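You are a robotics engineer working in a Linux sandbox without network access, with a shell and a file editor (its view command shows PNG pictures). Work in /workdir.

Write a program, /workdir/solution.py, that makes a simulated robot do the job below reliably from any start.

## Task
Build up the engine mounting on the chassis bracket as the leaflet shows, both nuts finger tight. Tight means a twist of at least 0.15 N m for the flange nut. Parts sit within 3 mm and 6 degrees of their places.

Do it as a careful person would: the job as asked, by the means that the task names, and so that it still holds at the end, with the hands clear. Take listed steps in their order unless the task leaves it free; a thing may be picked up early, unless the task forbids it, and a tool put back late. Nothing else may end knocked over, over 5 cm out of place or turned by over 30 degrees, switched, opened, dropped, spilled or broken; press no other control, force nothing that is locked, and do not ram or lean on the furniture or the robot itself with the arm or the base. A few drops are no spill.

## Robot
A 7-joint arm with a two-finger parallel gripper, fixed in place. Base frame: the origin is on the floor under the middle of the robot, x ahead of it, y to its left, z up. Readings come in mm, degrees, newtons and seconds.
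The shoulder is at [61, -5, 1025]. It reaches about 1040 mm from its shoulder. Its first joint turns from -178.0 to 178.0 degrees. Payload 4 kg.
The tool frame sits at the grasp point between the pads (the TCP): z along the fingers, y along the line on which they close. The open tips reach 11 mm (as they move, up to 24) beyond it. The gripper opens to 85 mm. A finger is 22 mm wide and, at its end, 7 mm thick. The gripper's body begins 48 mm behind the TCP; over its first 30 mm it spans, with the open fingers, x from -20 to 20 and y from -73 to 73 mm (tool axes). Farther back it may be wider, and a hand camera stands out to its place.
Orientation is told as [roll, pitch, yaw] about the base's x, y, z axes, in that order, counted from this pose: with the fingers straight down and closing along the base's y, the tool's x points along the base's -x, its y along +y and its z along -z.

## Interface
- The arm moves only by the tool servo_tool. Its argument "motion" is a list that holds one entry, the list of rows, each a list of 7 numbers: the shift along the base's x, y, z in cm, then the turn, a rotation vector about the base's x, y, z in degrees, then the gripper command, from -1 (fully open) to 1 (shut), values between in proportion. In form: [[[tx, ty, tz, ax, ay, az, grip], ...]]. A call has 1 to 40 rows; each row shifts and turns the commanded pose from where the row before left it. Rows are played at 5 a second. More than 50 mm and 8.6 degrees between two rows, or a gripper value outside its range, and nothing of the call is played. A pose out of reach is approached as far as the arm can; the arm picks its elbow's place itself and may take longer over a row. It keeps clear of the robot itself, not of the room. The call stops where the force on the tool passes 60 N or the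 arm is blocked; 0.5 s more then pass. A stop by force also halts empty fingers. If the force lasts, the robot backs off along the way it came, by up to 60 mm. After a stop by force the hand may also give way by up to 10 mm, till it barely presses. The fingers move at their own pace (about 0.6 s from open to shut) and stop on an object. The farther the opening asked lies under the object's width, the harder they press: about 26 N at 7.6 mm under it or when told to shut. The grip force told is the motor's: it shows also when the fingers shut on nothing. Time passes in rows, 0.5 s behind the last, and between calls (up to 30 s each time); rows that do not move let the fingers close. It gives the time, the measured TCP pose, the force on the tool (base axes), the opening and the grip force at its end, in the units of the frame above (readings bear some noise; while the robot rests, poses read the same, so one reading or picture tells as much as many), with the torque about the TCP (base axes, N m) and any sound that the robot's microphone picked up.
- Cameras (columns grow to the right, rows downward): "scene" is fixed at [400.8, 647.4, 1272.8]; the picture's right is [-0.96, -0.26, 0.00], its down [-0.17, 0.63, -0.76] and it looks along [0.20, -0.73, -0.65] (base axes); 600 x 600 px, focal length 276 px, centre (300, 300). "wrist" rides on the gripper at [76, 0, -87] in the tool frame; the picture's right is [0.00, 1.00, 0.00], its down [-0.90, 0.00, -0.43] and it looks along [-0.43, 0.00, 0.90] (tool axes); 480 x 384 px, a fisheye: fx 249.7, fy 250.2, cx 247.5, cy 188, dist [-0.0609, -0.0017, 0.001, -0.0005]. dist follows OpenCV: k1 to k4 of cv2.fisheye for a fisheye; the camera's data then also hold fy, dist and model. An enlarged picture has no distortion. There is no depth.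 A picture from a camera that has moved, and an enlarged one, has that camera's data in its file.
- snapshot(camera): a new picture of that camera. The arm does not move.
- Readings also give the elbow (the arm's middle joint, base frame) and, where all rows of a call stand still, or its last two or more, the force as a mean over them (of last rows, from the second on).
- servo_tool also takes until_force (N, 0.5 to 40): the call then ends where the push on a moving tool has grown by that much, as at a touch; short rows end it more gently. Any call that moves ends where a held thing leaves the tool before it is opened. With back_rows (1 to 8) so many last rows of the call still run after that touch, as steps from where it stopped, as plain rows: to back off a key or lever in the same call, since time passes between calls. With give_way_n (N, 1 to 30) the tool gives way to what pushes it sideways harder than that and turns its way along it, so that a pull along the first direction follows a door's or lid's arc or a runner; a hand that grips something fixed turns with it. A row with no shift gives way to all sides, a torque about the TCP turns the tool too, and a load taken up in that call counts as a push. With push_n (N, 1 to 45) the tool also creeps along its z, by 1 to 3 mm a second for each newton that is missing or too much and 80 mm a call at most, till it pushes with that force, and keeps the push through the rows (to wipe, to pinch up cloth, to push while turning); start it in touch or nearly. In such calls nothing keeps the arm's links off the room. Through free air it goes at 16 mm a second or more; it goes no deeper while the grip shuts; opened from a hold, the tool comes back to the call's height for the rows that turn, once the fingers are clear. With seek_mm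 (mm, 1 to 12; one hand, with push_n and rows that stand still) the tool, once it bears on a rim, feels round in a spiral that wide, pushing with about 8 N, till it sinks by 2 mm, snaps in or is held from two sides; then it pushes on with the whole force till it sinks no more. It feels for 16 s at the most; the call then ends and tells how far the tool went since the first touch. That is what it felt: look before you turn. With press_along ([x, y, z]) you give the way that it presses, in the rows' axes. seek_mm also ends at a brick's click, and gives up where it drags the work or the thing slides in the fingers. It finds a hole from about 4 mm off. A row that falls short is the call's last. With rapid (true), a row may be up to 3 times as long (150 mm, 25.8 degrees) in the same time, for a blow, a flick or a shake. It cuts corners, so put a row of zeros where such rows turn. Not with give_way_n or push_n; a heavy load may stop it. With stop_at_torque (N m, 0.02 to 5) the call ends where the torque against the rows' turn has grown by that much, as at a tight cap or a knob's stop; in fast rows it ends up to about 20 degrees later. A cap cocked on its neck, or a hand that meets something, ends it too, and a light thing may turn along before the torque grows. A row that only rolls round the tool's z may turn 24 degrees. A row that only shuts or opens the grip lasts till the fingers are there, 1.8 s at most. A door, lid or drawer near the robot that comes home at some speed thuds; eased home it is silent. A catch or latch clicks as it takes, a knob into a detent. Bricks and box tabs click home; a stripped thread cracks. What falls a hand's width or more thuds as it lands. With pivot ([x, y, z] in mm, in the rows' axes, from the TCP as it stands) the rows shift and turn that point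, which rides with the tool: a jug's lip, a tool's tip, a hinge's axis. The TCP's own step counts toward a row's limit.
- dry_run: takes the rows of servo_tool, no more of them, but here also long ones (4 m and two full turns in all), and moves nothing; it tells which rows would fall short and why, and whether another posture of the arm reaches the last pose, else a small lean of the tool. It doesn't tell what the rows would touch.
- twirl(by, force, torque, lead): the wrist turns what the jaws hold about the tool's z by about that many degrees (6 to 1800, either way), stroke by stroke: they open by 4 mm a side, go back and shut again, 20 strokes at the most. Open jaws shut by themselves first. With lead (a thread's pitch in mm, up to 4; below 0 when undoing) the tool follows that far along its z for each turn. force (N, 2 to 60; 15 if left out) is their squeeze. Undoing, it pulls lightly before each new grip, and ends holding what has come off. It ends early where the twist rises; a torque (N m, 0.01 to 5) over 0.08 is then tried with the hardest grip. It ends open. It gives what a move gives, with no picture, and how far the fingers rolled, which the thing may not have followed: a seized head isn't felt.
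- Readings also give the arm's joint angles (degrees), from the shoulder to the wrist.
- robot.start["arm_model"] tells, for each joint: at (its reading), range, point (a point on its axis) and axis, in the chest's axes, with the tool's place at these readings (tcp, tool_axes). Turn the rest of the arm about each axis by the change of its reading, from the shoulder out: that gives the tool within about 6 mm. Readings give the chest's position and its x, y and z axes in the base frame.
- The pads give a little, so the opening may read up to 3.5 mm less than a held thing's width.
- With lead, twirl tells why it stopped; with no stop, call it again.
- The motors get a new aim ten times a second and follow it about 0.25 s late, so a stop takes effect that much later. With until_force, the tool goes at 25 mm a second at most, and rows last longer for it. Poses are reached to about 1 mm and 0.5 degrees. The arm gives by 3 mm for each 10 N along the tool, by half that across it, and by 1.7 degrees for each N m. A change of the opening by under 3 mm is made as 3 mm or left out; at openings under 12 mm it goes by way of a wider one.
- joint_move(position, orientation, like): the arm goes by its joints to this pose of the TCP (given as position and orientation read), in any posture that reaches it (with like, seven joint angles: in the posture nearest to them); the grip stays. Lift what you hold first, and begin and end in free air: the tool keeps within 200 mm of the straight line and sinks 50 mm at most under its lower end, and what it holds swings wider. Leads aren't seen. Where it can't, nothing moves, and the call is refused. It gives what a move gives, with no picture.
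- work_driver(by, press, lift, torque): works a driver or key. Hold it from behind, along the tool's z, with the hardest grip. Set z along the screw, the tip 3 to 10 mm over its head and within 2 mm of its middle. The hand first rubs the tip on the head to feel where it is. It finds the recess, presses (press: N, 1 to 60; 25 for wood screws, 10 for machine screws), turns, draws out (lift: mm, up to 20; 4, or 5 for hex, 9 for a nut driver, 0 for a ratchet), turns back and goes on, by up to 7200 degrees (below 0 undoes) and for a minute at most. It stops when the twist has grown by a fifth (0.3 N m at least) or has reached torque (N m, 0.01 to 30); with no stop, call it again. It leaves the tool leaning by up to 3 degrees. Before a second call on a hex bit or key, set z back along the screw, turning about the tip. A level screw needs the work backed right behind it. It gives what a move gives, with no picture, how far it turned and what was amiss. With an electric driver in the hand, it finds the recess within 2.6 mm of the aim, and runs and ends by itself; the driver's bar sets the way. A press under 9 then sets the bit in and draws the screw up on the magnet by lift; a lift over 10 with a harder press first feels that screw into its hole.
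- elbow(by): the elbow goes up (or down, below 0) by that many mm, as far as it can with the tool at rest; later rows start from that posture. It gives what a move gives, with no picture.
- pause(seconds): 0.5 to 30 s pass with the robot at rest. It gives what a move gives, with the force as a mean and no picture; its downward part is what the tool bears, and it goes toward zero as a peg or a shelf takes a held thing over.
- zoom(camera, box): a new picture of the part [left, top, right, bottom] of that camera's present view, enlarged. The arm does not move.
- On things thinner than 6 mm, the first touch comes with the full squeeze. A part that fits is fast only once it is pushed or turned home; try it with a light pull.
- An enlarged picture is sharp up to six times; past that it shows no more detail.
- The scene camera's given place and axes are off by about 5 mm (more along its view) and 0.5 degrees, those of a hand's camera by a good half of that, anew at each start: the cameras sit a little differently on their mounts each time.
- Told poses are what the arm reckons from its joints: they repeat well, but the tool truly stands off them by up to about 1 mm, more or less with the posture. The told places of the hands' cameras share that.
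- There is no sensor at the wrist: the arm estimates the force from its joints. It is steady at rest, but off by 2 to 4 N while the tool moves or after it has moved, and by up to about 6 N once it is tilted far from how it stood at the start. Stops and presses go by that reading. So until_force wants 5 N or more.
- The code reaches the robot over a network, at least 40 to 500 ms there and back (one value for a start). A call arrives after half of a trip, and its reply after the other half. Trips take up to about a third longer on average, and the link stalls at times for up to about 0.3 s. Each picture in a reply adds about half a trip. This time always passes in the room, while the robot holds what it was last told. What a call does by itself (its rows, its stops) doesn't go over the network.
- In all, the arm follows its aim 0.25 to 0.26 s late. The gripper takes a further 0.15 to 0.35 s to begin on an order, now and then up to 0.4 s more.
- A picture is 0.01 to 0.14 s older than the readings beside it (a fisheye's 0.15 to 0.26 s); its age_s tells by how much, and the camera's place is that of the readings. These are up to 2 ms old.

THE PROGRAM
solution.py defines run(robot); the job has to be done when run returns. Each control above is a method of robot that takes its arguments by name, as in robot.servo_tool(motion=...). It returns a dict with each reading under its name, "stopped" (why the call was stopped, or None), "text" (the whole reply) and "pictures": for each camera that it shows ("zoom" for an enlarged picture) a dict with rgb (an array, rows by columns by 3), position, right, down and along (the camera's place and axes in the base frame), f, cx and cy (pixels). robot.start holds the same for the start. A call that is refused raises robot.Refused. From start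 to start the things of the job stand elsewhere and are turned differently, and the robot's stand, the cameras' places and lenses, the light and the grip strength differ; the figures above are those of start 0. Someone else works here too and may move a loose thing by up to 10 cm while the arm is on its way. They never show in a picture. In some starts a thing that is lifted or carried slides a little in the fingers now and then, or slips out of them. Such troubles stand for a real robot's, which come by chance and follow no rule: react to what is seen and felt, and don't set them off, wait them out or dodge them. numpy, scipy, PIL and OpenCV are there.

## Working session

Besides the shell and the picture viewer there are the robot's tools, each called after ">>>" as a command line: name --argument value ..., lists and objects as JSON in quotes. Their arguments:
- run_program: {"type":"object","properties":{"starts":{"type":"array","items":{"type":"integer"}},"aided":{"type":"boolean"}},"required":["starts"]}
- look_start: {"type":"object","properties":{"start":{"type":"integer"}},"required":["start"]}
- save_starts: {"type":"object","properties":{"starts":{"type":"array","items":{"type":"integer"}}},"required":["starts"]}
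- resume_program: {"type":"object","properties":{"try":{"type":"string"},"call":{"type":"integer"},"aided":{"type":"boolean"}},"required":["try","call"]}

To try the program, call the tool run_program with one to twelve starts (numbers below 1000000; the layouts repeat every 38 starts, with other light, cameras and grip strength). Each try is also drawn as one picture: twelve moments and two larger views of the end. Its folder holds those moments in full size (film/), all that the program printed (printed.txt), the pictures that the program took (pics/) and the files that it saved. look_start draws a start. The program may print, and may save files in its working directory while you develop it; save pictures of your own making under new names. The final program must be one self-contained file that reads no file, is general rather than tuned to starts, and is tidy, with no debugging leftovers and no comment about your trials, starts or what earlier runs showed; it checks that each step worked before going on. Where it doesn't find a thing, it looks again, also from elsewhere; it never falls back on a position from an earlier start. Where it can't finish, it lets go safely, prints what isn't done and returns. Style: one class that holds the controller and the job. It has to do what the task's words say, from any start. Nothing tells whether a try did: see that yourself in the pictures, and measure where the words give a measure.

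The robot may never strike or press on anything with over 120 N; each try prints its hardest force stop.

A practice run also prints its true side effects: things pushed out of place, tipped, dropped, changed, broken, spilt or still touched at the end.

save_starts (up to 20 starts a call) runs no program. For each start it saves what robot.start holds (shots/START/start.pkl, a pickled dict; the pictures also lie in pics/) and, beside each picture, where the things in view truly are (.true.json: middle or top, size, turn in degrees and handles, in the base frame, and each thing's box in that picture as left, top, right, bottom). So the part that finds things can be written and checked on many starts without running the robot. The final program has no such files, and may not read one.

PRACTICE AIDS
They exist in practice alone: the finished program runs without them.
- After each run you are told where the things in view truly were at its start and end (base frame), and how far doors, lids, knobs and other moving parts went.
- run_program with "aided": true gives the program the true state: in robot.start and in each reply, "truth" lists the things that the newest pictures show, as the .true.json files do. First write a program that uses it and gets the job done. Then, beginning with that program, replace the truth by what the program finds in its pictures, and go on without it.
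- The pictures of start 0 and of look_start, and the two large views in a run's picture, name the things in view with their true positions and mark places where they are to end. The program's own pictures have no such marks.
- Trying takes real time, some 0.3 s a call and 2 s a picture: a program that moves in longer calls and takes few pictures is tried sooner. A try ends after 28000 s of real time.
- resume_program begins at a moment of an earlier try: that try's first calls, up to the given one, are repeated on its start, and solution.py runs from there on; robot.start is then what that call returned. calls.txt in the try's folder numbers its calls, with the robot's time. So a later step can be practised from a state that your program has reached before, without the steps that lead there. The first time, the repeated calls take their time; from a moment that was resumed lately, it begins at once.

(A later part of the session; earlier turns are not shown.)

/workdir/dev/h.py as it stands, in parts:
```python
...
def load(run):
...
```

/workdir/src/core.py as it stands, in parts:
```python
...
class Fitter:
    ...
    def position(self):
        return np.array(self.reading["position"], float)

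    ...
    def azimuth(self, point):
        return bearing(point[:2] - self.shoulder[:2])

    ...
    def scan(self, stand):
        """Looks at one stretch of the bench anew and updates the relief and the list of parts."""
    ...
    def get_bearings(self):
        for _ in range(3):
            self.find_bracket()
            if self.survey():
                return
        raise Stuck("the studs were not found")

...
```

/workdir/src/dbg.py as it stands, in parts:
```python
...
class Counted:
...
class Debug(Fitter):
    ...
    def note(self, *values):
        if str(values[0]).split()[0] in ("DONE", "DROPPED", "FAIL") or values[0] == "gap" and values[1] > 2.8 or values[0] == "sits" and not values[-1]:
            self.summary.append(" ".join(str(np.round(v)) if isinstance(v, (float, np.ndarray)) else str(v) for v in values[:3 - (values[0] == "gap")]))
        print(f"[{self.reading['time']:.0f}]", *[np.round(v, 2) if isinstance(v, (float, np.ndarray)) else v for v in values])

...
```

```bash
cd /workdir && cat src/dbg.py && cat dev/mk.sh && ls shots | tr '\n' ' ' && head -c 6000 runs/036_start80/printed.txt
```

```text
import sys, pickle, time, traceback, copy, base64
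np.set_printoptions(suppress=True, linewidth=200, precision=2)


USUAL = {"stopped", "time", "position", "orientation", "force", "mean force", "ft_torque", "gripper_width", "grip_force", "joint angles", "elbow",
         "chest position", "chest axes", "fingers rolled", "strokes", "taken", "text", "pictures", "truth"}


class Counted:
    def __init__(self, robot):
        self.inner, self.start, self.Refused, self.calls = robot, robot.start, robot.Refused, 0

    def __getattr__(self, name):
        method = getattr(self.inner, name)

        def call(**k):
            self.calls += 1
            r = method(**k)
            extra = {a: b for a, b in r.items() if a not in USUAL and not any(w in a for w in ("joints allow", "times; it has", "stopped in row", "stops so far"))}
            if extra:
                print("[extra]", name, extra)
            return r
        return call


class Debug(Fitter):
    shots, fits, scans, states = [], [], [], {}

    def snapshot_state(self, label):
        state = {k: copy.deepcopy(v) for k, v in vars(self).items() if k not in ("robot", "candidates", "reading", "relief", "parts", "studs", "held", "built", "views") and not callable(v)}
        state["lens"] = {k: (v[..., :0] if k == "rgb" else v) for k, v in self.lens.items()}
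        state["relief"] = cv2.imencode(".png", np.clip(self.relief, 0, 255).astype(np.uint8))[1].tobytes()
        for k in ("parts", "studs", "built"):
            state[k] = [copy.deepcopy(vars(p)) for p in getattr(self, k)]
        state["held"] = copy.deepcopy(vars(self.held)) if self.held else None
        self.states[self.robot.calls] = state
        self.note("STATE", self.robot.calls, label)

    def put_on(self, number):
        self.snapshot_state("before put_on " + self.held.kind)
        r = super().put_on(number)
        if not r:
            self.note("FAIL put_on", self.held.kind)
        return r

    def look_closer(self, doubts):
        self.note("FAIL doubts", len(doubts), *[(p.place[:2].round().tolist(), round(p.score, 2)) for p in doubts if p.score > 0.33])
        return super().look_closer(doubts)

    def look_for(self, kind):
        self.snapshot_state("look_for " + kind)
        return super().look_for(kind)

    def sits(self, *a):
        r = super().sits(*a)
        self.note("sits", *a, r)
        return r

    summary = []

    def note(self, *values):
        if str(values[0]).split()[0] in ("DONE", "DROPPED", "FAIL") or values[0] == "gap" and values[1] > 2.8 or values[0] == "sits" and not values[-1]:
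            self.summary.append(" ".join(str(np.round(v)) if isinstance(v, (float, np.ndarray)) else str(v) for v in values[:3 - (values[0] == "gap")]))
        print(f"[{self.reading['time']:.0f}]", *[np.round(v, 2) if isinstance(v, (float, np.ndarray)) else v for v in values])

    def let_go(self):
        p = self.in_room(self.held)
        if apart(p.place, self.middle) < 70:
            self.note("gap", p.place[2] - self.level - (STUD_END if p.kind == "nut" else KINDS[p.kind].seat), self.reading["force"], self.reading["stopped"])
        super().let_go()

    def twirl(self, number, height, by, torque):
        z = self.grasp_pose(Part("nut", self.seat("nut", number, height).place, EYE), 7, 21, 0)[0][2]
        r = super().twirl(number, height, by, torque)
        self.note("twirl", z - self.position[2] + 15, "torque for" if r[1] else None, r[0], self.width)
        return r

    def stand_back(self):
        self.note("DONE" if len(self.built) == 13 else "FAIL", len(self.built))
        super().stand_back()

    def play(self, poses, rest, **options):
        try:
            ok = super().play(poses, rest, **options)
        except Dropped:
            self.note("DROPPED", self.held.kind, self.position - self.middle)
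            raise
        if not ok and not (options.get("until_force") and "as much as was asked" in str(self.reading["stopped"])):
            self.note("  short", poses[-1][0], self.position, self.reading["stopped"], self.reading["joint angles"], self.reading["force"])
        return ok

    def jaws(self, opening):
        super().jaws(opening)
        self.note("  jaws", opening, self.width, self.reading["grip_force"], self.reading["force"])

    def best_bracket(self, pictures, around):
        r = super().best_bracket(pictures, around)
        self.note("bracket", self.level, *r)
        return r

    def survey(self):
        r = super().survey()
        self.note("level", self.level, self.mount_error, *[(s.place.round(1).tolist(), round(s.score, 2)) for s in self.studs])
        return r

    def detect(self, pictures, grid):
        r = super().detect(pictures, grid)
        self.note("detect", " ".join(f"{p.kind.replace(' ', '_')}({(p.place - self.middle) @ self.sideways:.0f},{(p.place - self.middle) @ self.inward:.0f}){p.score:.2f}" for p in r))
        return r

    def stereo(self, *a, **k):
        r = super().stereo(*a, **k)
        self.dump("scan", r)
        return r

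    def plan_grasp(self, part):
        r = super().plan_grasp(part)
        if not r:
            self.note("FAIL no plan", part.kind, part.place, part.tilt)
            return r
        self.note("plan", part.kind, part.place, "tilt", part.tilt, "reach", round(apart(part.place, self.shoulder)), "twist", round(wrap(self.heading(r[2]) - self.azimuth(part.place))),
                  (round(float(np.degrees(np.arcsin(r[2][2, 0])))), *r[4:]))
        return r

    exams, diffs = [], []

    def truth(self, name):
        word = {"c": "cup washer", "r": "rubber cushion", "s": "sleeve", "n": "flange nut", "f": "engine arm"}[name[0]]
        return [{k: v for k, v in t.items() if k not in ("box", "size")} for t in self.robot.snapshot(camera="wrist").get("truth", []) if word in str(t.get("name"))] if "truth" in self.robot.start or "truth" in self.reading else []

    def find_pose(self, name, spot, pictures):
        self.quiet, t = True, time.time()
        r = super().find_pose(name, spot, pictures)
        self.quiet = False
        truth = []
        self.note(f"exam{len(self.exams)}", name, spot, "->", r.centre, "tilt", r.tilt, "score", r.score, "cpu", time.time() - t, *[t for t in truth if apart(t["centre"], r.centre) < 60])
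        self.exams.append(self.dump("exam", (name, spot, pictures, vars(r), truth, len(self.built))))
        return r

    def changes(self, before, after, reach):
        r = super().changes(before, after, reach)
        self.note(f"changes{len(self.diffs)}", *[a.round() for a in r])
        self.diffs.append(self.dump("diff", (before, after)))
        return r

    def set_down(self):
        self.note("set_down", self.origin[0], "lean", np.degrees(np.arcsin(self.origin[1][2, 0])), "tilt", np.degrees(np.arccos(np.clip((self.origin[1] @ self.held.axes)[2, 2], -1, 1))))
        super().set_down()

    quiet = False

    def plan_placing(self, goal):
        r = super().plan_placing(goal)
        self.note("placing", wrap(r - self.stud_heading()), "lean", np.degrees(np.arccos(np.clip(-self.held.axes[2, 2], -1, 1))))
        return r

    def route(self, point, axes, pace):
        r = super().route(point, axes, pace)
        if self.held and len(r[0]) > 4:
            mid = r[0][len(r[0]) // 2] - r[0][0]
            self.note("  route", len(r[0]), "bow", mid @ flat(bearing(point - self.aim) + 90), "top", r[0][:, 2].max() - self.level)
        return r

    def unflip_wrist(self):
        if self.flipped:
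            self.note("unflip", self.reading["joint angles"])
        super().unflip_wrist()

    def close_up(self, point, radius):
        p = super().close_up(point, radius)
        p["close"] = True
        return p

    def fit(self, part, pictures, shifts, turns=()):
        r = super().fit(part, pictures, shifts, turns)
        if pictures and pictures[0].get("close") and not self.quiet:
            pictures[0]["built"] = len(self.built)
            turn = Rotation.from_matrix(r.axes @ part.axes.T).as_rotvec(degrees=True)
            self.note(f"  fit{len(self.fits)}", part.kind, r.score, "shift", (r.place - part.place) @ self.axes, "turn", turn @ self.axes, "w", self.width)
            self.fits.append(self.dump("fit", (vars(part), vars(r), pictures, np.array(shifts), np.array(turns))))
        return r

    def dump(self, kind, item):
        with open("items.pkl", "ab") as out:
            pickle.dump((kind, item), out)

    def save(self):
        pickle.dump(self.states, open("states.pkl", "wb"))
        state = {k: v for k, v in vars(self).items() if k not in ("robot", "candidates", "lens", "reading", "views") and not callable(v)}
        for k in ("parts", "studs", "built"):
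            state[k] = [vars(p) for p in state.get(k, [])]
        state["held"] = vars(self.held) if self.held else None
        pickle.dump(dict(state=state), open("log.pkl", "wb"))


def run(robot):
    f = Debug(Counted(robot))
    try:
        f.job()
    except Exception:
        print("[FAIL]", traceback.format_exc().strip().splitlines()[-1] if isinstance(sys.exc_info()[1], Stuck) else traceback.format_exc())
        f.summary.append(repr(sys.exc_info()[1]))
    print(" " * 2500)
    f.save()
#!/bin/bash
cat /workdir/src/core.py /workdir/src/dbg.py $@ > /workdir/solution.py
python -c "import ast;ast.parse(open('/workdir/solution.py').read())"
0 1 10 11 12 13 14 15 16 17 18 19 2 3 4 5 6 7 8 88 9 [extra] servo_tool {'stops so far': 1}
[1]   short [ -80.8   452.7  1062.51] [ -81.3  452.7 1028.8] stopped in row 2: the arm was blocked (arm near the robot's body); the commanded pose is now the measured one [93.5, 25.1, -21.4, 79.3, 9.1, 77.0, 65.0] [-0.9, 1.2, -1.5]
[extra] servo_tool {'stops so far': 2}
[2]   short [ -81.3   452.7  1062.51] [ -80.9  452.7 1027.7] stopped in row 1: the arm was blocked (arm near the robot's body); the commanded pose is now the measured one [93.4, 25.2, -21.5, 79.4, 9.2, 77.0, 64.9] [-1.1, 0.9, -0.4]
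[extra] servo_tool {'stops so far': 3}
[3]   short [ -80.9   452.7  1062.51] [ -81.2  452.7 1033.1] stopped in row 2: the arm was blocked (arm near the robot's body); the commanded pose is now the measured one [93.2, 25.0, -21.9, 78.8, 9.3, 77.7, 64.8] [1.0, 0.8, -1.5]
[extra] servo_tool {'stops so far': 3}
[extra] servo_tool {'stops so far': 3}
[extra] servo_tool {'out of reach, approached as far as the arm can': "row 2 (row 2: the arm would meet the robot's body; short by 20.0 mm and 2.0 degrees)", 'stops so far': 3}
[16]   short [-253.62  295.8  1062.51] [ -78.3  332.  1060.3] None [174.8, -11.1, 53.4, 112.4, 12.8, 57.3, -11.4] [-0.7, 1.0, -2.8]
[extra] servo_tool {'out of reach, approached as far as the arm can': "row 1 (row 1: the arm would meet the robot's body; short by 36.0 mm and 4.0 degrees)", 'stops so far': 3}
[17]   short [-253.62  295.8  1062.51] [ -78.   332.3 1060.3] None [174.8, -11.2, 53.5, 112.4, 12.7, 57.3, -11.3] [-0.6, 0.9, -2.7]
[extra] servo_tool {'out of reach, approached as far as the arm can': "row 1 (row 1: the arm would meet the robot's body; short by 36.0 mm and 4.0 degrees)", 'stops so far': 3}
[18]   short [-253.62  295.8  1062.51] [ -78.1  332.3 1060.3] None [174.8, -11.2, 53.5, 112.4, 12.7, 57.3, -11.3] [-0.5, 0.9, -2.6]
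[extra] servo_tool {'out of reach, approached as far as the arm can': "row 1 (row 1: the arm would meet the robot's body; short by 35.0 mm and 5.0 degrees)", 'stops so far': 3}
[20]   short [-217.57  330.45 1062.51] [ -78.   332.3 1060.3] None [174.8, -11.2, 53.5, 112.4, 12.7, 57.3, -11.3] [-0.6, 0.9, -2.9]
[extra] servo_tool {'out of reach, approached as far as the arm can': "row 1 (row 1: the arm would meet the robot's body; short by 35.0 mm and 5.0 degrees)", 'stops so far': 3}
[21]   short [-217.57  330.45 1062.51] [ -78.   332.3 1060.3] None [174.8, -11.2, 53.5, 112.4, 12.7, 57.3, -11.3] [-0.5, 0.9, -2.7]
[extra] servo_tool {'out of reach, approached as far as the arm can': "row 1 (row 1: the arm would meet the robot's body; short by 35.0 mm and 5.0 degrees)", 'stops so far': 3}
[22]   short [-217.57  330.45 1062.51] [ -78.   332.3 1060.3] None [174.7, -11.2, 53.5, 112.4, 12.7, 57.3, -11.3] [-0.5, 0.9, -2.7]
[extra] servo_tool {'stops so far': 3}
[extra] servo_tool {'stops so far': 3}
[30] bracket 728.2 0.79 0.0 [245.56 485.52]
[extra] servo_tool {'stops so far': 3}
[extra] servo_tool {'out of reach, approached as far as the arm can': "row 3 (row 3: the arm would meet the robot's body; short by 19.0 mm and 0.0 degrees)", 'stops so far': 3}
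[42]   short [ 218.87  386.94 1002.21] [ 218.1  386.2 1021.4] None [109.9, 14.2, 53.0, 100.7, -13.8, 63.3, 12.4] [0.6, 0.5, -1.8]
[extra] servo_tool {'stops so far': 3}
[extra] servo_tool {'stops so far': 3}
[extra] servo_tool {'out of reach, approached as far as the arm can': "row 1 (row 1: the arm would meet the robot's body; short by 12.0 mm and 0.0 degrees)", 'stops so far': 3}
[46]   short [ 258.84  368.54 1002.21] [ 227.6  383.1 1001.9] None [102.0, 14.2, 44.7, 103.0, -12.6, 59.5, 11.9] [0.9, 1.9, -2.5]
[extra] servo_tool {'out of reach, approached as far as the arm can': "row 1 (row 1: the arm would meet the robot's body; short by 34.0 mm and 0.0 degrees)", 'stops so far': 3}
[47]   short [ 258.84  368.54 1002.21] [ 227.7  383.2 1001.9] None [102.0, 14.2, 44.7, 103.0, -12.6, 59.4, 11.8] [0.9, 1.9, -2.5]
[extra] servo_tool {'out of reach, approached as far as the arm can': "row 1 (row 1: the arm would meet the robot's body; short by 34.0 mm and 0.0 degrees)", 'stops so far': 3}
[48]   short [ 258.84  368.54 1002.21] [ 227.7  383.2 1001.9] None [102.0, 14.2, 44.7, 103.0, -12.6, 59.4, 11.8] [0.9, 2.0, -2.4]
[extra] servo_tool {'out of reach, approached as far as the arm can': "row 1 (row 1: the arm would meet the robot's body; short by 38.0 mm and 4.0 degrees)", 'stops so far': 3}
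[50]   short [ 377.48  401.36 1002.21] [ 227.7  383.3 1001.9] None [102.0, 14.2, 44.7, 103.0, -12.6, 59.4, 11.8] [0.9, 1.9, -2.4]
[extra] servo_tool {'out of reach, approached as far as the arm can': "row 1 (row 1: the arm would meet the robot's body; short by 38.0 mm and 4.0 degrees)", 'stops so far': 3}
[51]   short [ 377.48  401.36 1002.21] [ 227.7  383.2 1001.9] None [102.0, 14.2, 44.7, 103.0, -12.6, 59.4, 11.8] [0.8, 2.0, -2.3]
[extra] servo_tool {'out of reach, approached as far as the arm can': "row 1 (row 1: the arm would meet the robot's body; short by 38.0 mm and 4.0 degrees)", 'stops so far': 3}
[52]   short [ 377.48  401.36 1002.21] [ 227.7  383.3 1001.9] None [102.0, 14.2, 44.7, 103.0, -12.6, 59.4, 11.8] [0.9, 2.0, -2.5]
[extra] servo_tool {'out of reach, approached as far as the arm can': "row 1 (row 1: the arm would meet the robot's body; short by 37.0 mm and 3.0 degrees)", 'stops so far': 3}
[53]   short [ 410.99  372.85 1002.21] [ 227.7  383.3 1001.9] None [102.0, 14.2, 44.7, 103.0, -12.6, 59.4, 11.8] [0.7, 2.0, -2.5]
[extra] servo_tool {'out of reach, approached as far as the arm can': "row 1 (row 1: the arm would meet the robot's body; short by 37.0 mm and 3.0 degrees)", 'stops so far': 3}
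[54]   short [ 410.99  372.85 1002.21] [ 227.7  383.2 1001.9] None [102.0, 14.2, 44.7, 103.0, -12.6, 59.4, 11.8] [0.9, 2.1, -2.4]
[extra] servo_tool {'out of reach, approached as far as the arm can': "row 1 (row 1: the arm would meet the robot's body; short by 37.0 mm and 3.0 degrees)", 'stops so far': 3}
[55]   short [ 410.99  372.85 1002.21] [ 227.7  383.2 1001.9] None [102.0, 14
```

```bash
cd /workdir && grep -v '^\[extra\]' runs/036_start80/printed.txt | cut -c1-220 | sed -n 22,60p; python - <<'E'
import pickle,glob,numpy as np
np.set_printoptions(suppress=True,precision=1,linewidth=200)
for s in sorted(glob.glob('shots/*/start.pkl'),key=lambda s:int(s.split('/')[1])):
    d=pickle.load(open(s,'rb'))
    m=d['arm_model']
    sh=np.array(m['point'][1])+d['chest position']
    p=np.array(d['position'])
    print(s.split('/')[1], sh, p, round(np.degrees(np.arctan2(p[1]-sh[1],p[0]-sh[0]))), d['orientation'], d['joint angles'], d['elbow'], d['pictures']['scene']['position'])
E
```

```text
[58]   short [ 329.56  497.59 1001.9 ] [ 228.8  384.  1001.9] None [101.8, 14.1, 44.7, 103.2, -12.7, 58.9, 12.0] [0.0, 3.0, -2.9]
[59]   short [ 329.56  497.59 1001.9 ] [ 228.8  384.  1001.9] None [101.8, 14.1, 44.7, 103.2, -12.7, 58.9, 12.0] [0.0, 3.0, -2.9]
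[61]   short [ 367.57  475.42 1001.9 ] [ 228.8  384.  1001.9] None [101.8, 14.1, 44.7, 103.2, -12.7, 58.9, 12.0] [0.0, 3.0, -2.9]
[62]   short [ 367.57  475.42 1001.9 ] [ 228.8  384.  1001.9] None [101.8, 14.1, 44.7, 103.2, -12.7, 58.9, 12.0] [-0.1, 2.9, -2.9]
[63]   short [ 367.57  475.42 1001.9 ] [ 228.8  384.  1001.9] None [101.8, 14.1, 44.7, 103.2, -12.7, 58.9, 12.0] [0.0, 2.9, -3.0]
[102] detect foot(-27,-126)0.87 rubber_up(143,-106)0.88 rubber_up(-200,86)0.87 cup_down(251,7)0.96 cup_up(181,130)0.81 cup_up(-291,50)0.81 rubber_down(212,-152)0.89 nut(278,124)0.73 sleeve(-134,148)0.76 sleeve(-162,25)0.
[102] level 719.36 [ 1.46  1.29  4.65 -0.08  0.13  0.07] ([302.6, 484.9, 747.4], 0.73) ([186.6, 484.8, 747.4], 0.73)
[102] STATE 101 look_for cup up
[126] detect cup_up(181,131)0.96 cup_down(251,8)0.94 nut(277,124)0.77
[126] plan cup up [ 64.58 616.18 719.36] tilt 0.0 reach 616 twist 0 (0, 56, 16)
[134]   fit0 cup up 0.92 shift [-0.52 -0.01 -0.  ] turn [0. 0. 0.] w 72.1
[134]   fit1 cup up 0.55 shift [2.18 0.13 0.01] turn [0. 0. 0.] w 72.1
[146]   jaws 0 54.8 36.4 [0.6, 1.6, -0.3]
[146]   fit2 cup up 0.88 shift [ 0.43 -0.79  0.  ] turn [0. 0. 0.] w 54.8
[148] STATE 122 before put_on cup up
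[148] placing 0.0 lean 0.22
[148]   route 21 bow 108.58 top 122.35
[156]   fit3 cup up 0.88 shift [-0.27  0.35 -0.61] turn [-0.06 -0.1   0.  ] w 54.8
[162]   fit4 cup up 0.87 shift [0.15 0.25 0.14] turn [-0.07  0.06  0.  ] w 54.8
[168]   fit5 cup up 0.88 shift [-0.04 -0.05 -0.  ] turn [ 0.07 -0.03 -0.  ] w 54.8
[174] gap 0.37 [-1.0, 1.7, 0.5] stopped in row 25: the force on the tool changed by as much as was asked; the commanded pose now lies on the row's line, as far along as the tool got
[176]   jaws 67.8 68.3 0.0 [-0.9, 1.9, 0.2]
[181]   fit6 cup up 0.92 shift [ 0.75  0.4  -0.62] turn [0. 0. 0.] w 68.3
[181] sits cup up 0 28 True
[181]   fit7 stud 0.83 shift [-0.26  0.16  0.  ] turn [0. 0. 0.] w 68.3
[190] STATE 152 look_for cup up
[197] detect cup_up(-291,49)0.96 rubber_up(-200,85)0.88 cup_down(-247,-50)0.94 sleeve(-162,25)0.75 sleeve(-133,148)0.74
[197] plan cup up [537.06 534.95 719.36] tilt 0.0 reach 713 twist 1 (5, 56, 16)
[207]   fit8 cup up 0.91 shift [-0.17 -0.04 -0.01] turn [0. 0. 0.] w 71.6
[207]   fit9 cup up 0.62 shift [-0.01 -0.07 -0.  ] turn [0. 0. 0.] w 71.6
[218]   jaws 0 54.0 35.8 [-0.9, 0.8, -2.1]
[218]   fit10 cup up 0.86 shift [0.15 0.27 0.01] turn [0. 0. 0.] w 54.0
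[220] STATE 173 before put_on cup up
[220] placing 0.0 lean 5.1
[220]   route 27 bow 35.51 top 123.55
[230]   fit11 cup up 0.88 shift [-0.1   0.64 -0.41] turn [-0.19  0.02 -0.  ] w 54.0
[236]   fit12 cup up 0.87 shift [-0.04  0.31 -0.07] turn [ 0.11 -0.04  0.  ] w 54.0
[238]   fit13 cup up 0.87 shift [ 0.07 -0.25 -0.31] turn [0.01 0.14 0.  ] w 54.0
[251] gap 0.68 [-1.1, 1.1, -1.7] stopped in row 26: the force on the tool changed by as much as was asked; the commanded pose now lies on the row's line, as far along as the tool got
0 [  60.5   -5.2 1024.8] [ 517.7 -165.9 1030.8] -19 [0.0, 0.0, 0.0] [5.4, 28.4, 42.1, 77.9, -18.9, 80.8, -143.7] [264.1, 12.0, 1392.9] [ 400.8  647.4 1272.8]
1 [  64.6   -2.3 1024.9] [216.4 405.8 997.7] 70 [0.1, -0.1, 0.0] [64.3, 19.9, -6.2, 91.5, 2.4, 68.7, 109.0] [127.1, 126.0, 1420.9] [-1316.8  1095.2  1684. ]
2 [  59.9   -5.5 1024.7] [ 456.6  185.8 1018. ] 26 [0.0, 0.0, 0.0] [-2.5, 24.3, -40.8, 87.3, 16.2, 74.5, 139.9] [229.1, -14.9, 1409.8] [  15.  1320.1 1365.2]
3 [  63.7   -3.9 1024.6] [ 334.3  325.3 1000.5] 51 [0.1, 0.1, 0.0] [45.6, 18.6, -5.5, 92.8, 1.7, 68.7, 128.6] [156.9, 92.1, 1424.0] [  51.8 -498.1 1435.1]
4 [  59.9   -5.4 1024.7] [508.6 191.1 984. ] 24 [0.0, 0.1, -0.1] [-0.6, 32.6, -39.4, 81.5, 20.8, 73.3, 139.6] [283.1, -9.1, 1381.9] [-1308.2  -105.1  2203.1]
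5 [  57.9   -5.  1024.7] [513.6  68.4 981.9] 9 [0.0, 0.0, -0.1] [-23.8, 32.9, -52.6, 87.5, 26.9, 73.0, 147.6] [262.0, -98.1, 1381.2] [-1335.3   636.3  1333.3]
6 [  59.3   -5.3 1024.8] [ 490.9 -231.9 1035.6] -28 [0.0, 0.1, 0.1] [-7.4, 27.3, 34.5, 76.4, -15.3, 80.9, -138.6] [254.0, -31.9, 1397.0] [-1158.2   638.2  1771.6]
7 [  57.2   -4.8 1024.8] [ 544.    -0.4 1011.6] 1 [0.1, -0.1, 0.0] [-30.2, 34.7, -53.0, 78.7, 27.5, 79.8, 157.5] [260.2, -125.1, 1373.9] [ 400.9 -497.6 1275.1]
8 [  59.9   -5.4 1024.8] [ 440.8 -131.6 1067.2] -18 [0.0, 0.0, 0.0] [-0.6, 13.1, 24.0, 88.4, -5.4, 79.6, -155.0] [158.0, -6.9, 1434.0] [ 400.3  647.3 1275.3]
9 [  64.2   -3.3 1024.7] [ 340.5  360.7 1021.4] 53 [0.1, -0.1, 0.0] [50.2, 21.6, -2.6, 84.2, 1.0, 74.2, 127.1] [163.1, 114.9, 1416.0] [-1283.2   931.8  1712.9]
10 [  63.    -4.5 1024.8] [ 451.7  302.2 1033.3] 38 [0.0, 0.0, 0.0] [33.8, 26.5, -6.0, 74.5, 2.7, 79.1, 140.3] [218.0, 100.1, 1401.9] [-1258.9   646.5  1534. ]
11 [  54.8   -1.2 1024.9] [ 145.8 -436.   988.3] -78 [0.0, 0.0, 0.0] [-79.0, 21.4, 0.0, 90.8, 0.0, 67.8, -101.0] [84.1, -152.1, 1416.8] [-508.2 2035.9 1641.4]
12 [  63.9   -4.  1024.6] [ 306.1  295.4 1013.5] 51 [0.0, 0.0, 0.0] [44.9, 12.8, -6.3, 98.3, 1.5, 69.1, 128.5] [129.0, 60.9, 1435.0] [-1023.1   716.3  2036.6]
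13 [  63.2   -4.5 1024.7] [ 342.8  266.3 1033. ] 44 [0.0, 0.0, 0.0] [37.1, 12.4, -7.4, 95.1, 1.6, 72.6, 135.2] [134.9, 50.0, 1435.9] [-1556.7  1008.6  2231.5]
14 [  64.8   -2.1 1024.8] [240.  449.6 996.9] 69 [0.1, -0.1, -0.1] [66.7, 26.1, -2.1, 81.8, 1.0, 72.0, 111.0] [137.9, 168.0, 1403.1] [-942.4  982.6 1496.1]
15 [  57.2   -4.7 1024.8] [ 447.8  104.2 1078.4] 16 [0.0, 0.0, 0.0] [-31.5, 27.3, -73.0, 84.8, 26.1, 87.0, 139.0] [215.1, -105.9, 1401.0] [-2275.9  1310.8  1891. ]
16 [  64.8   -2.6 1024.9] [ 255.5  383.  1020.7] 64 [0.1, 0.0, 0.0] [62.7, 18.0, -0.2, 89.6, 0.1, 72.4, 117.2] [124.0, 112.9, 1425.2] [-1802.6  1157.8  1375.1]
17 [  65.    -2.2 1024.8] [248.  416.1 976.1] 66 [0.0, 0.0, -0.1] [65.4, 23.5, -0.2, 89.9, 0.0, 66.6, 114.4] [135.1, 149.9, 1411.1] [-1560.6   677.7  2317.2]
18 [  62.2   -5.  1024.7] [ 380.5  258.3 1019. ] 40 [0.0, 0.0, 0.0] [27.1, 16.6, -15.4, 92.7, 4.6, 71.4, 136.7] [167.9, 49.0, 1429.0] [-1250.4  1040.   1560.4]
19 [  56.1   -3.7 1024.8] [ 345.5 -303.5 1025.1] -46 [0.0, 0.0, 0.0] [-46.2, 16.1, 1.0, 91.4, -0.3, 72.5, -132.8] [136.9, -88.0, 1429.0] [ 220.7  497.2 1273. ]
88 [  64.1   -3.2 1025. ] [ 294.2  354.2 1073.5] 57 [0.1, -0.1, 0.0] [55.4, 15.7, -1.3, 82.9, 0.4, 81.3, 123.3] [128.7, 90.0, 1430.1] [-1728.8  1099.8  1475.6]
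```

View /workdir/runs/036_start80/film.png

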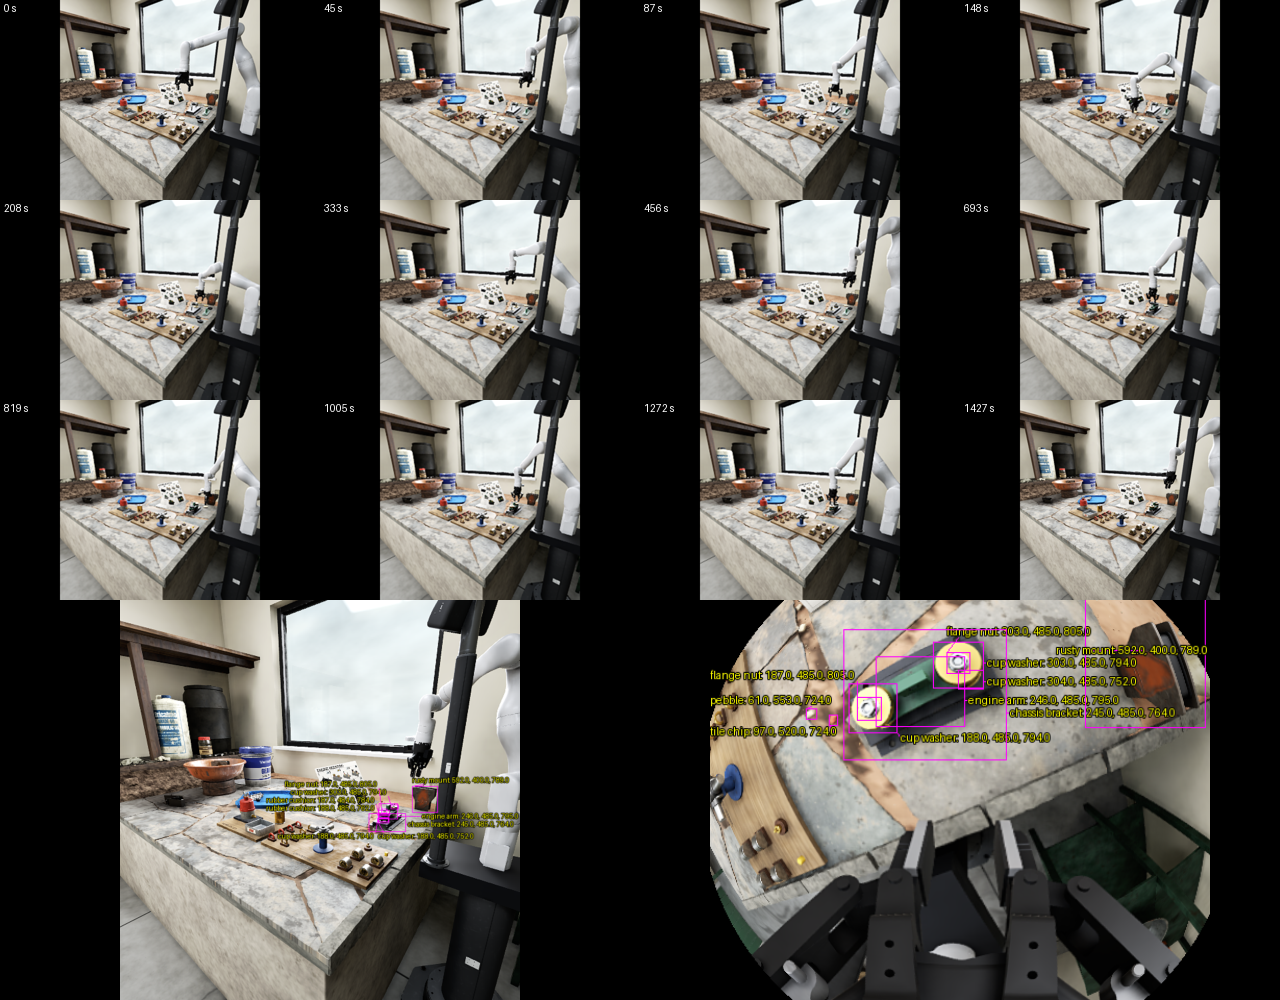

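>>> save_starts --starts '[80,118,156,194,232,270,115,153,191,128,166,204,130,168,206,131,169,207,125,163]'

```text
shots/80: start.pkl, 
shots/118: start.pkl, 
shots/156: start.pkl, 
shots/194: start.pkl, 
shots/232: start.pkl, 
shots/270: start.pkl, 
shots/115: start.pkl, 
shots/153: start.pkl, 
shots/191: start.pkl, 
shots/128: start.pkl, 
shots/166: start.pkl, 
shots/204: start.pkl, 
shots/130: start.pkl, 
shots/168: start.pkl, 
shots/206: start.pkl, 
shots/131: start.pkl, 
shots/169: start.pkl, 
shots/207: start.pkl, 
shots/125: start.pkl, 
shots/163: start.pkl, 
```

```bash
cd /workdir && cat > dev/starts.py <<'E'
import pickle,glob,json,numpy as np,sys
np.set_printoptions(suppress=True,precision=0,linewidth=200)
for s in sorted(glob.glob('shots/*/start.pkl'),key=lambda s:(int(s.split('/')[1])%38,int(s.split('/')[1]))):
    n=int(s.split('/')[1])
    d=pickle.load(open(s,'rb'))
    m=d['arm_model']
    sh=np.array(m['point'][1])+d['chest position']
    p=np.array(d['position'])
    br=None
    for f in glob.glob(f'shots/{n}/**/*.true.json',recursive=True):
        t=json.load(open(f))
        t=t if isinstance(t,list) else t.get('things',t)
        for x in t:
            if 'bracket' in x['name']:
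                br=x
    b=None
    if br:
        c=np.array(br.get('centre',br.get('middle',br.get('top'))))
        b=(c, round(np.degrees(np.arctan2(c[1]-sh[1],c[0]-sh[0]))), round(np.hypot(*(c-sh)[:2])), br.get('turn'))
    print(n%38,n, p, 'az',round(np.degrees(np.arctan2(p[1]-sh[1],p[0]-sh[0]))), np.array(d['joint angles']), np.array(d['elbow']), b)
E
python dev/starts.py; ls shots/80 shots/80/*; python -c "
import pickle;d=pickle.load(open('/workdir/shots/80/start.pkl','rb'));print(d['text']);print(d['arm_model'])"
```

```text
0 0 [ 518. -166. 1031.] az -19 [   5.   28.   42.   78.  -19.   81. -144.] [ 264.   12. 1393.] None
1 1 [216. 406. 998.] az 70 [ 64.  20.  -6.  92.   2.  69. 109.] [ 127.  126. 1421.] None
1 115 [ 458.  -48. 1071.] az -7 [120. -44.  79.  89.  44.  98. 142.] [ 215. -243. 1332.] None
1 153 [ 523. -148. 1032.] az -17 [   7.   28.   41.   78.  -18.   81. -146.] [ 261.   17. 1394.] None
1 191 [ 180.  423. 1020.] az 75 [ 71.  19.  -4.  88.   1.  73. 105.] [ 110.  130. 1422.] None
2 2 [ 457.  186. 1018.] az 26 [ -2.  24. -41.  87.  16.  74. 140.] [ 229.  -15. 1410.] None
3 3 [ 334.  325. 1000.] az 51 [ 46.  19.  -6.  93.   2.  69. 129.] [ 157.   92. 1424.] None
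4 4 [509. 191. 984.] az 24 [ -1.  33. -39.  82.  21.  73. 140.] [ 283.   -9. 1382.] None
4 80 [ -81.  453. 1018.] az 108 [ 94.  26. -21.  81.   9.  75.  65.] [  54.  179. 1405.] None
4 118 [ 373.  356. 1024.] az 49 [ 53.  24.   7.  80.  -3.  76. 134.] [ 166.  133. 1410.] None
4 156 [ 375.  266. 1006.] az 41 [ 30.  17. -13.  94.   4.  69. 136.] [ 169.   57. 1427.] None
4 194 [ 224.  455. 1004.] az 71 [ 71.  26.   1.  81.  -0.  73. 110.] [ 126.  170. 1404.] None
4 232 [413. 331. 972.] az 44 [ 37.  28.  -9.  84.   4.  68. 133.] [ 218.  114. 1398.] None
4 270 [ 463.  284. 1018.] az 36 [ 27.  27. -14.  77.   6.  77. 140.] [ 234.   81. 1399.] None
5 5 [514.  68. 982.] az 9 [-24.  33. -53.  88.  27.  73. 148.] [ 262.  -98. 1381.] None
6 6 [ 491. -232. 1036.] az -28 [  -7.   27.   34.   76.  -15.   81. -139.] [ 254.  -32. 1397.] None
7 7 [ 544.   -0. 1012.] az 1 [-30.  35. -53.  79.  28.  80. 158.] [ 260. -125. 1374.] None
8 8 [ 441. -132. 1067.] az -18 [  -1.   13.   24.   88.   -5.   80. -155.] [ 158.   -7. 1434.] None
9 9 [ 340.  361. 1021.] az 53 [ 50.  22.  -3.  84.   1.  74. 127.] [ 163.  115. 1416.] None
10 10 [ 452.  302. 1033.] az 38 [ 34.  26.  -6.  74.   3.  79. 140.] [ 218.  100. 1402.] None
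11 11 [ 146. -436.  988.] az -78 [ -79.   21.    0.   91.    0.   68. -101.] [  84. -152. 1417.] None
11 125 [543.   8. 990.] az 2 [-29.  36. -53.  82.  29.  77. 155.] [ 267. -125. 1369.] None
11 163 [ 441. -340. 1040.] az -41 [ -30.   29.   20.   71.  -10.   82. -131.] [ 233. -108. 1393.] None
12 12 [ 306.  295. 1014.] az 51 [ 45.  13.  -6.  98.   2.  69. 128.] [ 129.   61. 1435.] None
12 88 [ 294.  354. 1074.] az 57 [ 55.  16.  -1.  83.   0.  81. 123.] [ 129.   90. 1430.] None
13 13 [ 343.  266. 1033.] az 44 [ 37.  12.  -7.  95.   2.  73. 135.] [ 135.   50. 1436.] None
14 14 [240. 450. 997.] az 69 [ 67.  26.  -2.  82.   1.  72. 111.] [ 138.  168. 1403.] None
14 128 [ 536.   46. 1009.] az 6 [-26.  35. -56.  80.  29.  80. 150.] [ 270. -112. 1372.] None
14 166 [ 483.  254. 1021.] az 32 [ 17.  28. -22.  76.  11.  78. 140.] [ 250.   53. 1396.] None
14 204 [ 186.  420. 1055.] az 74 [ 75.  18.   2.  83.  -1.  79. 107.] [ 100.  124. 1425.] None
15 15 [ 448.  104. 1078.] az 16 [-32.  27. -73.  85.  26.  87. 139.] [ 215. -106. 1401.] None
16 16 [ 256.  383. 1021.] az 64 [ 63.  18.  -0.  90.   0.  72. 117.] [ 124.  113. 1425.] None
16 130 [ 458.  -33. 1076.] az -5 [123. -44.  79.  89.  43.  99. 140.] [ 223. -235. 1334.] None
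16 168 [310. 345. 979.] az 55 [ 52.  20.  -2.  95.   1.  65. 125.] [ 151.  108. 1421.] None
16 206 [ 542.  -40. 1003.] az -4 [  22.   30.   44.   82.  -21.   76. -157.] [ 259.   74. 1388.] None
17 17 [248. 416. 976.] az 66 [ 65.  24.  -0.  90.   0.  67. 114.] [ 135.  150. 1411.] None
17 131 [386. 277. 978.] az 41 [ 31.  21. -12.  95.   5.  65. 135.] [ 188.   72. 1419.] None
17 169 [ 451.   89. 1078.] az 13 [-34.  27. -73.  85.  26.  87. 142.] [ 209. -111. 1402.] None
17 207 [ 538.  -75. 1015.] az -8 [  18.   29.   45.   81.  -20.   78. -153.] [ 261.   58. 1390.] None
18 18 [ 380.  258. 1019.] az 40 [ 27.  17. -15.  93.   5.  71. 137.] [ 168.   49. 1429.] None
19 19 [ 346. -304. 1025.] az -46 [ -46.   16.    1.   91.   -0.   72. -133.] [ 137.  -88. 1429.] None
shots/80/start.pkl

shots/80:
pics
start.pkl

shots/80/pics:
000_scene.json
000_scene.png
000_wrist.json
000_wrist.png
time: 0.0
position: [-80.8, 452.7, 1018.1]
orientation: [0.0, 0.0, 0.0]
force: [0.0, 0.0, 0.0]
ft_torque: [0.0, 0.0, 0.0]
gripper_width: 85.3
grip_force: 0.0
joint angles: [93.7, 25.5, -20.9, 80.7, 9.1, 75.4, 65.0]
elbow: [54.0, 178.9, 1405.0]
chest position: [-0.2, 0.0, 1024.8]
chest axes: [[1.0, -0.0002, 0.0], [0.0002, 1.0, 0.0], [0.0, 0.0, 1.0]]
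{'at': [93.68, 25.53, -20.91, 80.67, 9.13, 75.42, 64.98], 'range': [[-175.0, 175.0], [-126.0, 126.0], [-175.0, 175.0], [2.0, 145.0], [-175.0, 175.0], [-117.0, 117.0], [-175.0, 175.0]], 'point': [[60.0, 0.0, -128.4], [65.4, 0.3, 0.0], [65.9, 91.2, 189.8], [54.3, 179.3, 380.7], [-36.8, 359.7, 329.4], [-80.3, 452.5, 302.8], [-80.6, 452.6, 135.3]], 'axis': [[0.0, 0.0, 1.0], [-0.9979, -0.0642, 0.0], [0.0276, -0.43, -0.9024], [-0.9116, -0.3813, 0.1538], [0.4092, -0.8773, 0.2509], [-0.9063, -0.4227, 0.0002], [0.0005, -0.0007, 1.0]], 'slides': [False, False, False, False, False, False, False], 'tcp': [-80.6, 452.7, -6.7], 'tool_axes': [[-1.0, 0.0002, 0.0005], [0.0002, 1.0, 0.0007], [-0.0005, 0.0007, -1.0]]}
```

```bash
cd /workdir && ls exp dev && cat > exp/bear.py <<'E'


class Debug2(Debug):
    def dump(self, kind, item):
        pass

    def travel(self, point, axes):
        r = super().travel(point, axes)
        self.note("travel", r, self.position.round(), "az", round(self.azimuth(self.position)), np.round(self.reading["joint angles"]).tolist(), np.round(self.reading["elbow"]).tolist())
        return r


def run(robot):
    f = Debug2(Counted(robot))
    print(robot.start["joint angles"])
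    f.get_bearings()
    for u, n in ((0, -60), (-250, -60), (-460, -100), (-460, 120), (-200, 130), (100, 130), (270, 0)):
        f.scan((f.middle + u * f.sideways + n * f.inward, 330, 0))
E
dev/mk.sh exp/bear.py
```

```text
dev:
V0.pkl
an.py
ba.py
ba0.npy
ba2.py
ba3.py
base.py
cal.pkl
cal.py
core_020.py
core_024.py
core_029.py
core_032.py
core_v1.py
cover.py
cover2.py
cross.py
dark.py
dark2.py
det.py
det2.py
det3.py
det4.py
diffs.py
ed.py
exams.py
fits.py
foot3.py
geo.py
h.py
leaf.py
mem.py
mk.sh
off.py
p.sh
prof.py
refine.py
refit.py
rel.py
rel2.py
res.py
sanity.py
scans.py
show.py
sol_019.py
squ.py
starts.py
weak.py
weak2.py
when.py

exp:
b1.py
b2.py
build_lib.py
drop1.py
drop_lib.py
flip.py
flip2.py
nut1.py
nut2.py
rest.py
rest2.py
tmp.py
```

>>> run_program --starts '[115,130,191]'

```text
start 115: the program ran to its end; ended at 171 s after 127 calls; force stops 0; side effects: none; picture: runs/038_start115/film.png
truly, at the start (base frame, mm): 
truly, at the end (base frame, mm): 
3)0.72 nut(261,151)0.66 sleeve(-61,102)0.70 sleeve(-295,-176)0.69
[70] level 720.82 [-0.49 -1.35 -0.59  0.04  0.18  0.12] ([521.7, 235.6, 748.8], 0.63) ([439.2, 317.3, 748.8], 0.73)
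[100] travel True [371. 217. 955.] az 35 [80.0, 14.0, 55.0, 115.0, -16.0, 50.0, 14.0] [87.0, 103.0, 1432.0]
[102] travel True [394. 180. 955.] az 28 [72.0, 14.0, 54.0, 115.0, -17.0, 50.0, 22.0] [100.0, 98.0, 1432.0]
[102] detect foot(-158,-80)0.87 cup_down(-239,-19)0.97 cup_down(254,-2)0.94 cup_up(151,-81)0.86 rubber_down(264,-124)0.82 rubber_down(-243,-106)0.81
[112] travel True [551.  73. 955.] az 8 [44.0, 32.0, 56.0, 95.0, -32.0, 61.0, 26.0] [228.0, 154.0, 1379.0]
[114] travel True [555.  30. 955.] az 3 [38.0, 32.0, 55.0, 95.0, -32.0, 61.0, 31.0] [241.0, 133.0, 1381.0]
[extra] elbow {'out of reach, approached as far as the arm can': 'row 1'}
[117] detect rubber_up(-227,64)0.87 foot(-159,-80)0.83 cup_down(-240,-18)0.96 cup_up(-119,149)0.84 rubber_down(-244,-105)0.89 sleeve(-61,102)0.76 sleeve(-295,-176)0.73
[126] travel True [680. -84. 955.] az -8 [5.0, 43.0, 26.0, 64.0, -19.0, 70.0, 10.0] [347.0, 19.0, 1332.0]
[129] travel True [ 673. -128.  955.] az -12 [0.0, 43.0, 26.0, 64.0, -20.0, 70.0, 14.0] [347.0, -4.0, 1332.0]
[129] detect 
[136] travel True [795.  59. 948.] az 4 [12.0, 54.0, 22.0, 42.0, -19.0, 70.0, 6.0] [397.0, 64.0, 1269.0]
[138] travel True [798.  15. 947.] az 1 [8.0, 54.0, 23.0, 42.0, -21.0, 70.0, 10.0] [401.0, 43.0, 1268.0]
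[138] detect 
[145] travel True [645. 229. 955.] az 21 [31.0, 42.0, 20.0, 63.0, -15.0, 69.0, 7.0] [307.0, 143.0, 1334.0]
[147] travel True [659. 187. 955.] az 17 [27.0, 42.0, 20.0, 63.0, -15.0, 69.0, 11.0] [317.0, 122.0, 1334.0]
[147] detect rubber_up(-227,64)0.88 cup_up(-119,149)0.88 cup_down(-241,-19)0.94 nut(19,123)0.70 sleeve(-61,102)0.75
[157] travel True [435. 408. 955.] az 48 [56.0, 32.0, 14.0, 81.0, -8.0, 60.0, 4.0] [190.0, 182.0, 1381.0]
[159] travel True [466. 377. 955.] az 43 [51.0, 32.0, 13.0, 81.0, -9.0, 60.0, 9.0] [206.0, 169.0, 1381.0]
[159] detect rubber_up(120,181)0.87 cup_down(253,-1)0.94 cup_up(-120,149)0.83 nut(18,124)0.78 nut(261,152)0.73 sleeve(-62,101)0.77
[168] travel True [236. 414. 955.] az 67 [72.0, 19.0, 7.0, 102.0, -2.0, 51.0, -1.0] [106.0, 128.0, 1423.0]
[170] travel True [275. 396. 955.] az 62 [66.0, 19.0, 7.0, 102.0, -4.0, 51.0, 6.0] [119.0, 123.0, 1423.0]
[170] detect cup_down(253,-1)0.96 rubber_up(120,181)0.81 cup_up(151,-81)0.86 rubber_down(264,-123)0.89 nut(18,124)0.72 nut(261,152)0.72 sleeve(359,-61)0.58

start 130: the program ran to its end; ended at 186 s after 128 calls; force stops 0; side effects: none; picture: runs/038_start130/film.png
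truly, at the start (base frame, mm): 
truly, at the end (base frame, mm): 
)0.91 rubber_down(245,-106)0.85 nut(240,112)0.73 nut(-243,154)0.71 sleeve(34,103)0.76 sleeve(-159,54)0.62
[79] level 719.83 [-1.89 -2.95  6.58  0.38  0.17 -0.11] ([627.4, 270.0, 747.8], 0.71) ([545.3, 351.7, 747.8], 0.63)
[110] travel True [472. 251. 953.] az 31 [62.0, 27.0, 45.0, 97.0, -24.0, 57.0, 19.0] [159.0, 169.0, 1397.0]
[112] travel True [493. 213. 953.] az 26 [56.0, 27.0, 44.0, 97.0, -24.0, 57.0, 25.0] [176.0, 156.0, 1398.0]
[112] detect foot(-50,-140)0.86 rubber_up(-144,-46)0.88 cup_down(-244,-19)0.96 rubber_up(164,-11)0.82 cup_down(257,-22)0.93 cup_up(144,-143)0.85 rubber_down(-195,-128)0.88 rubber_down(245,-106)0.86 nut(240,111)0.71
[123] travel True [646.  96. 954.] az 9 [33.0, 42.0, 47.0, 73.0, -33.0, 70.0, 20.0] [304.0, 151.0, 1333.0]
[126] travel True [652.  53. 954.] az 5 [28.0, 42.0, 46.0, 73.0, -33.0, 70.0, 25.0] [315.0, 128.0, 1334.0]
[extra] elbow {'out of reach, approached as far as the arm can': 'row 1'}
[128] detect rubber_up(-144,-45)0.84 cup_down(-244,-18)0.96 cup_up(-95,129)0.86 rubber_down(-195,-128)0.90 sleeve(-158,54)0.76
[137] travel True [768. -66. 953.] az -6 [-1.0, 57.0, 18.0, 32.0, -16.0, 84.0, 3.0] [415.0, -10.0, 1250.0]
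[140] travel True [ 763. -110.  953.] az -9 [-5.0, 57.0, 18.0, 32.0, -16.0, 84.0, 7.0] [413.0, -35.0, 1251.0]
[140] detect 
[146] travel True [856.  71. 940.] az 5 [9.0, 59.0, 15.0, 35.0, -15.0, 63.0, 3.0] [417.0, 53.0, 1241.0]
[148] travel True [859.  27. 939.] az 2 [5.0, 59.0, 14.0, 35.0, -15.0, 63.0, 7.0] [420.0, 28.0, 1241.0]
[148] detect nut(-242,153)0.74
[157] travel True [731. 246. 949.] az 20 [24.0, 53.0, 12.0, 42.0, -10.0, 74.0, 2.0] [371.0, 133.0, 1275.0]
[160] travel True [745. 204. 949.] az 16 [20.0, 53.0, 11.0, 42.0, -10.0, 74.0, 6.0] [379.0, 110.0, 1276.0]
[160] detect cup_up(-95,129)0.90 cup_down(-244,-18)0.92 nut(-242,154)0.81 sleeve(-159,55)0.63
[171] travel True [542. 441. 953.] az 43 [46.0, 46.0, 8.0, 55.0, -6.0, 72.0, 2.0] [275.0, 213.0, 1318.0]
[174] travel True [570. 408. 953.] az 39 [42.0, 46.0, 8.0, 55.0, -7.0, 72.0, 6.0] [290.0, 196.0, 1318.0]
[174] detect rubber_down(161,-7)0.75 nut(240,111)0.74 sleeve(34,103)0.70 sleeve(-158,55)0.66
[182] travel True [340. 457. 953.] az 59 [61.0, 30.0, 4.0, 85.0, -2.0, 58.0, -1.0] [165.0, 179.0, 1391.0]
[185] travel True [377. 433. 954.] az 54 [56.0, 30.0, 4.0, 85.0, -2.0, 58.0, 5.0] [182.0, 169.0, 1390.0]
[185] detect rubber_up(164,-11)0.87 cup_down(257,-22)0.96 rubber_down(245,-106)0.89 nut(239,111)0.80 sleeve(34,103)0.84 sleeve(355,-68)0.58

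start 191: the program ran to its end; ended at 172 s after 127 calls; force stops 0; side effects: none; picture: runs/038_start191/film.png
truly, at the start (base frame, mm): 
truly, at the end (base frame, mm): 
,152)0.60 sleeve(-301,-175)0.62
[69] level 719.62 [ 2.05 -1.02 -2.45 -0.12 -0.04  0.12] ([522.1, 235.0, 747.6], 0.66) ([440.0, 316.9, 747.6], 0.68)
[99] travel True [367. 218. 953.] az 36 [65.0, 11.0, 35.0, 115.0, -9.0, 48.0, 7.0] [101.0, 74.0, 1437.0]
[102] travel True [392. 181. 953.] az 29 [61.0, 12.0, 40.0, 115.0, -12.0, 48.0, 17.0] [109.0, 74.0, 1436.0]
[102] detect foot(-164,-79)0.82 cup_down(-246,-17)0.97 cup_up(145,-80)0.88 cup_down(247,-0)0.92 rubber_down(258,-122)0.84 rubber_down(-249,-105)0.80
[112] travel True [548.  74. 953.] az 9 [38.0, 28.0, 44.0, 95.0, -24.0, 58.0, 19.0] [225.0, 121.0, 1393.0]
[114] travel True [552.  31. 953.] az 4 [32.0, 28.0, 44.0, 95.0, -24.0, 58.0, 25.0] [235.0, 103.0, 1393.0]
[extra] elbow {'out of reach, approached as far as the arm can': 'row 1'}
[117] detect foot(-165,-79)0.83 cup_down(-246,-18)0.98 rubber_up(-232,64)0.82 cup_up(-125,150)0.85 rubber_down(-249,-105)0.88 sleeve(-66,102)0.72 sleeve(-301,-175)0.69
[126] travel True [678. -83. 954.] az -8 [-1.0, 41.0, 14.0, 65.0, -10.0, 67.0, 5.0] [338.0, -10.0, 1341.0]
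[128] travel True [ 670. -126.  953.] az -12 [-5.0, 41.0, 14.0, 65.0, -11.0, 67.0, 9.0] [336.0, -32.0, 1341.0]
[128] detect rubber_up(-233,65)0.79
[136] travel True [792.  60. 946.] az 5 [8.0, 53.0, 11.0, 43.0, -9.0, 68.0, 2.0] [395.0, 43.0, 1275.0]
[138] travel True [794.  16. 945.] az 1 [4.0, 53.0, 10.0, 43.0, -10.0, 69.0, 6.0] [398.0, 19.0, 1275.0]
[138] detect 
[145] travel True [643. 230. 954.] az 22 [25.0, 42.0, 6.0, 63.0, -4.0, 68.0, 1.0] [316.0, 111.0, 1339.0]
[148] travel True [657. 189. 953.] az 18 [20.0, 42.0, 6.0, 63.0, -5.0, 68.0, 5.0] [325.0, 91.0, 1339.0]
[148] detect rubber_up(-233,65)0.85 cup_up(-125,150)0.90 cup_down(-246,-17)0.91 rubber_up(108,181)0.61 sleeve(-67,102)0.69 nut(13,124)0.59
[158] travel True [434. 409. 953.] az 48 [46.0, 32.0, -2.0, 81.0, 2.0, 59.0, -3.0] [218.0, 157.0, 1382.0]
[160] travel True [466. 379. 953.] az 44 [41.0, 32.0, -2.0, 81.0, 1.0, 59.0, 2.0] [232.0, 143.0, 1381.0]
[160] detect rubber_up(114,182)0.83 cup_up(-125,150)0.85 cup_down(247,-0)0.91 nut(13,124)0.77 nut(255,153)0.70 sleeve(-67,102)0.77
[169] travel True [235. 416. 954.] az 68 [60.0, 20.0, -9.0, 102.0, 4.0, 51.0, -6.0] [134.0, 119.0, 1421.0]
[171] travel True [274. 398. 954.] az 62 [54.0, 20.0, -9.0, 101.0, 3.0, 51.0, 1.0] [146.0, 112.0, 1421.0]
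[171] detect cup_down(247,-0)0.97 cup_up(146,-80)0.87 rubber_up(115,182)0.78 rubber_down(258,-122)0.90 nut(13,124)0.75 nut(255,153)0.73 sleeve(352,-60)0.60
```

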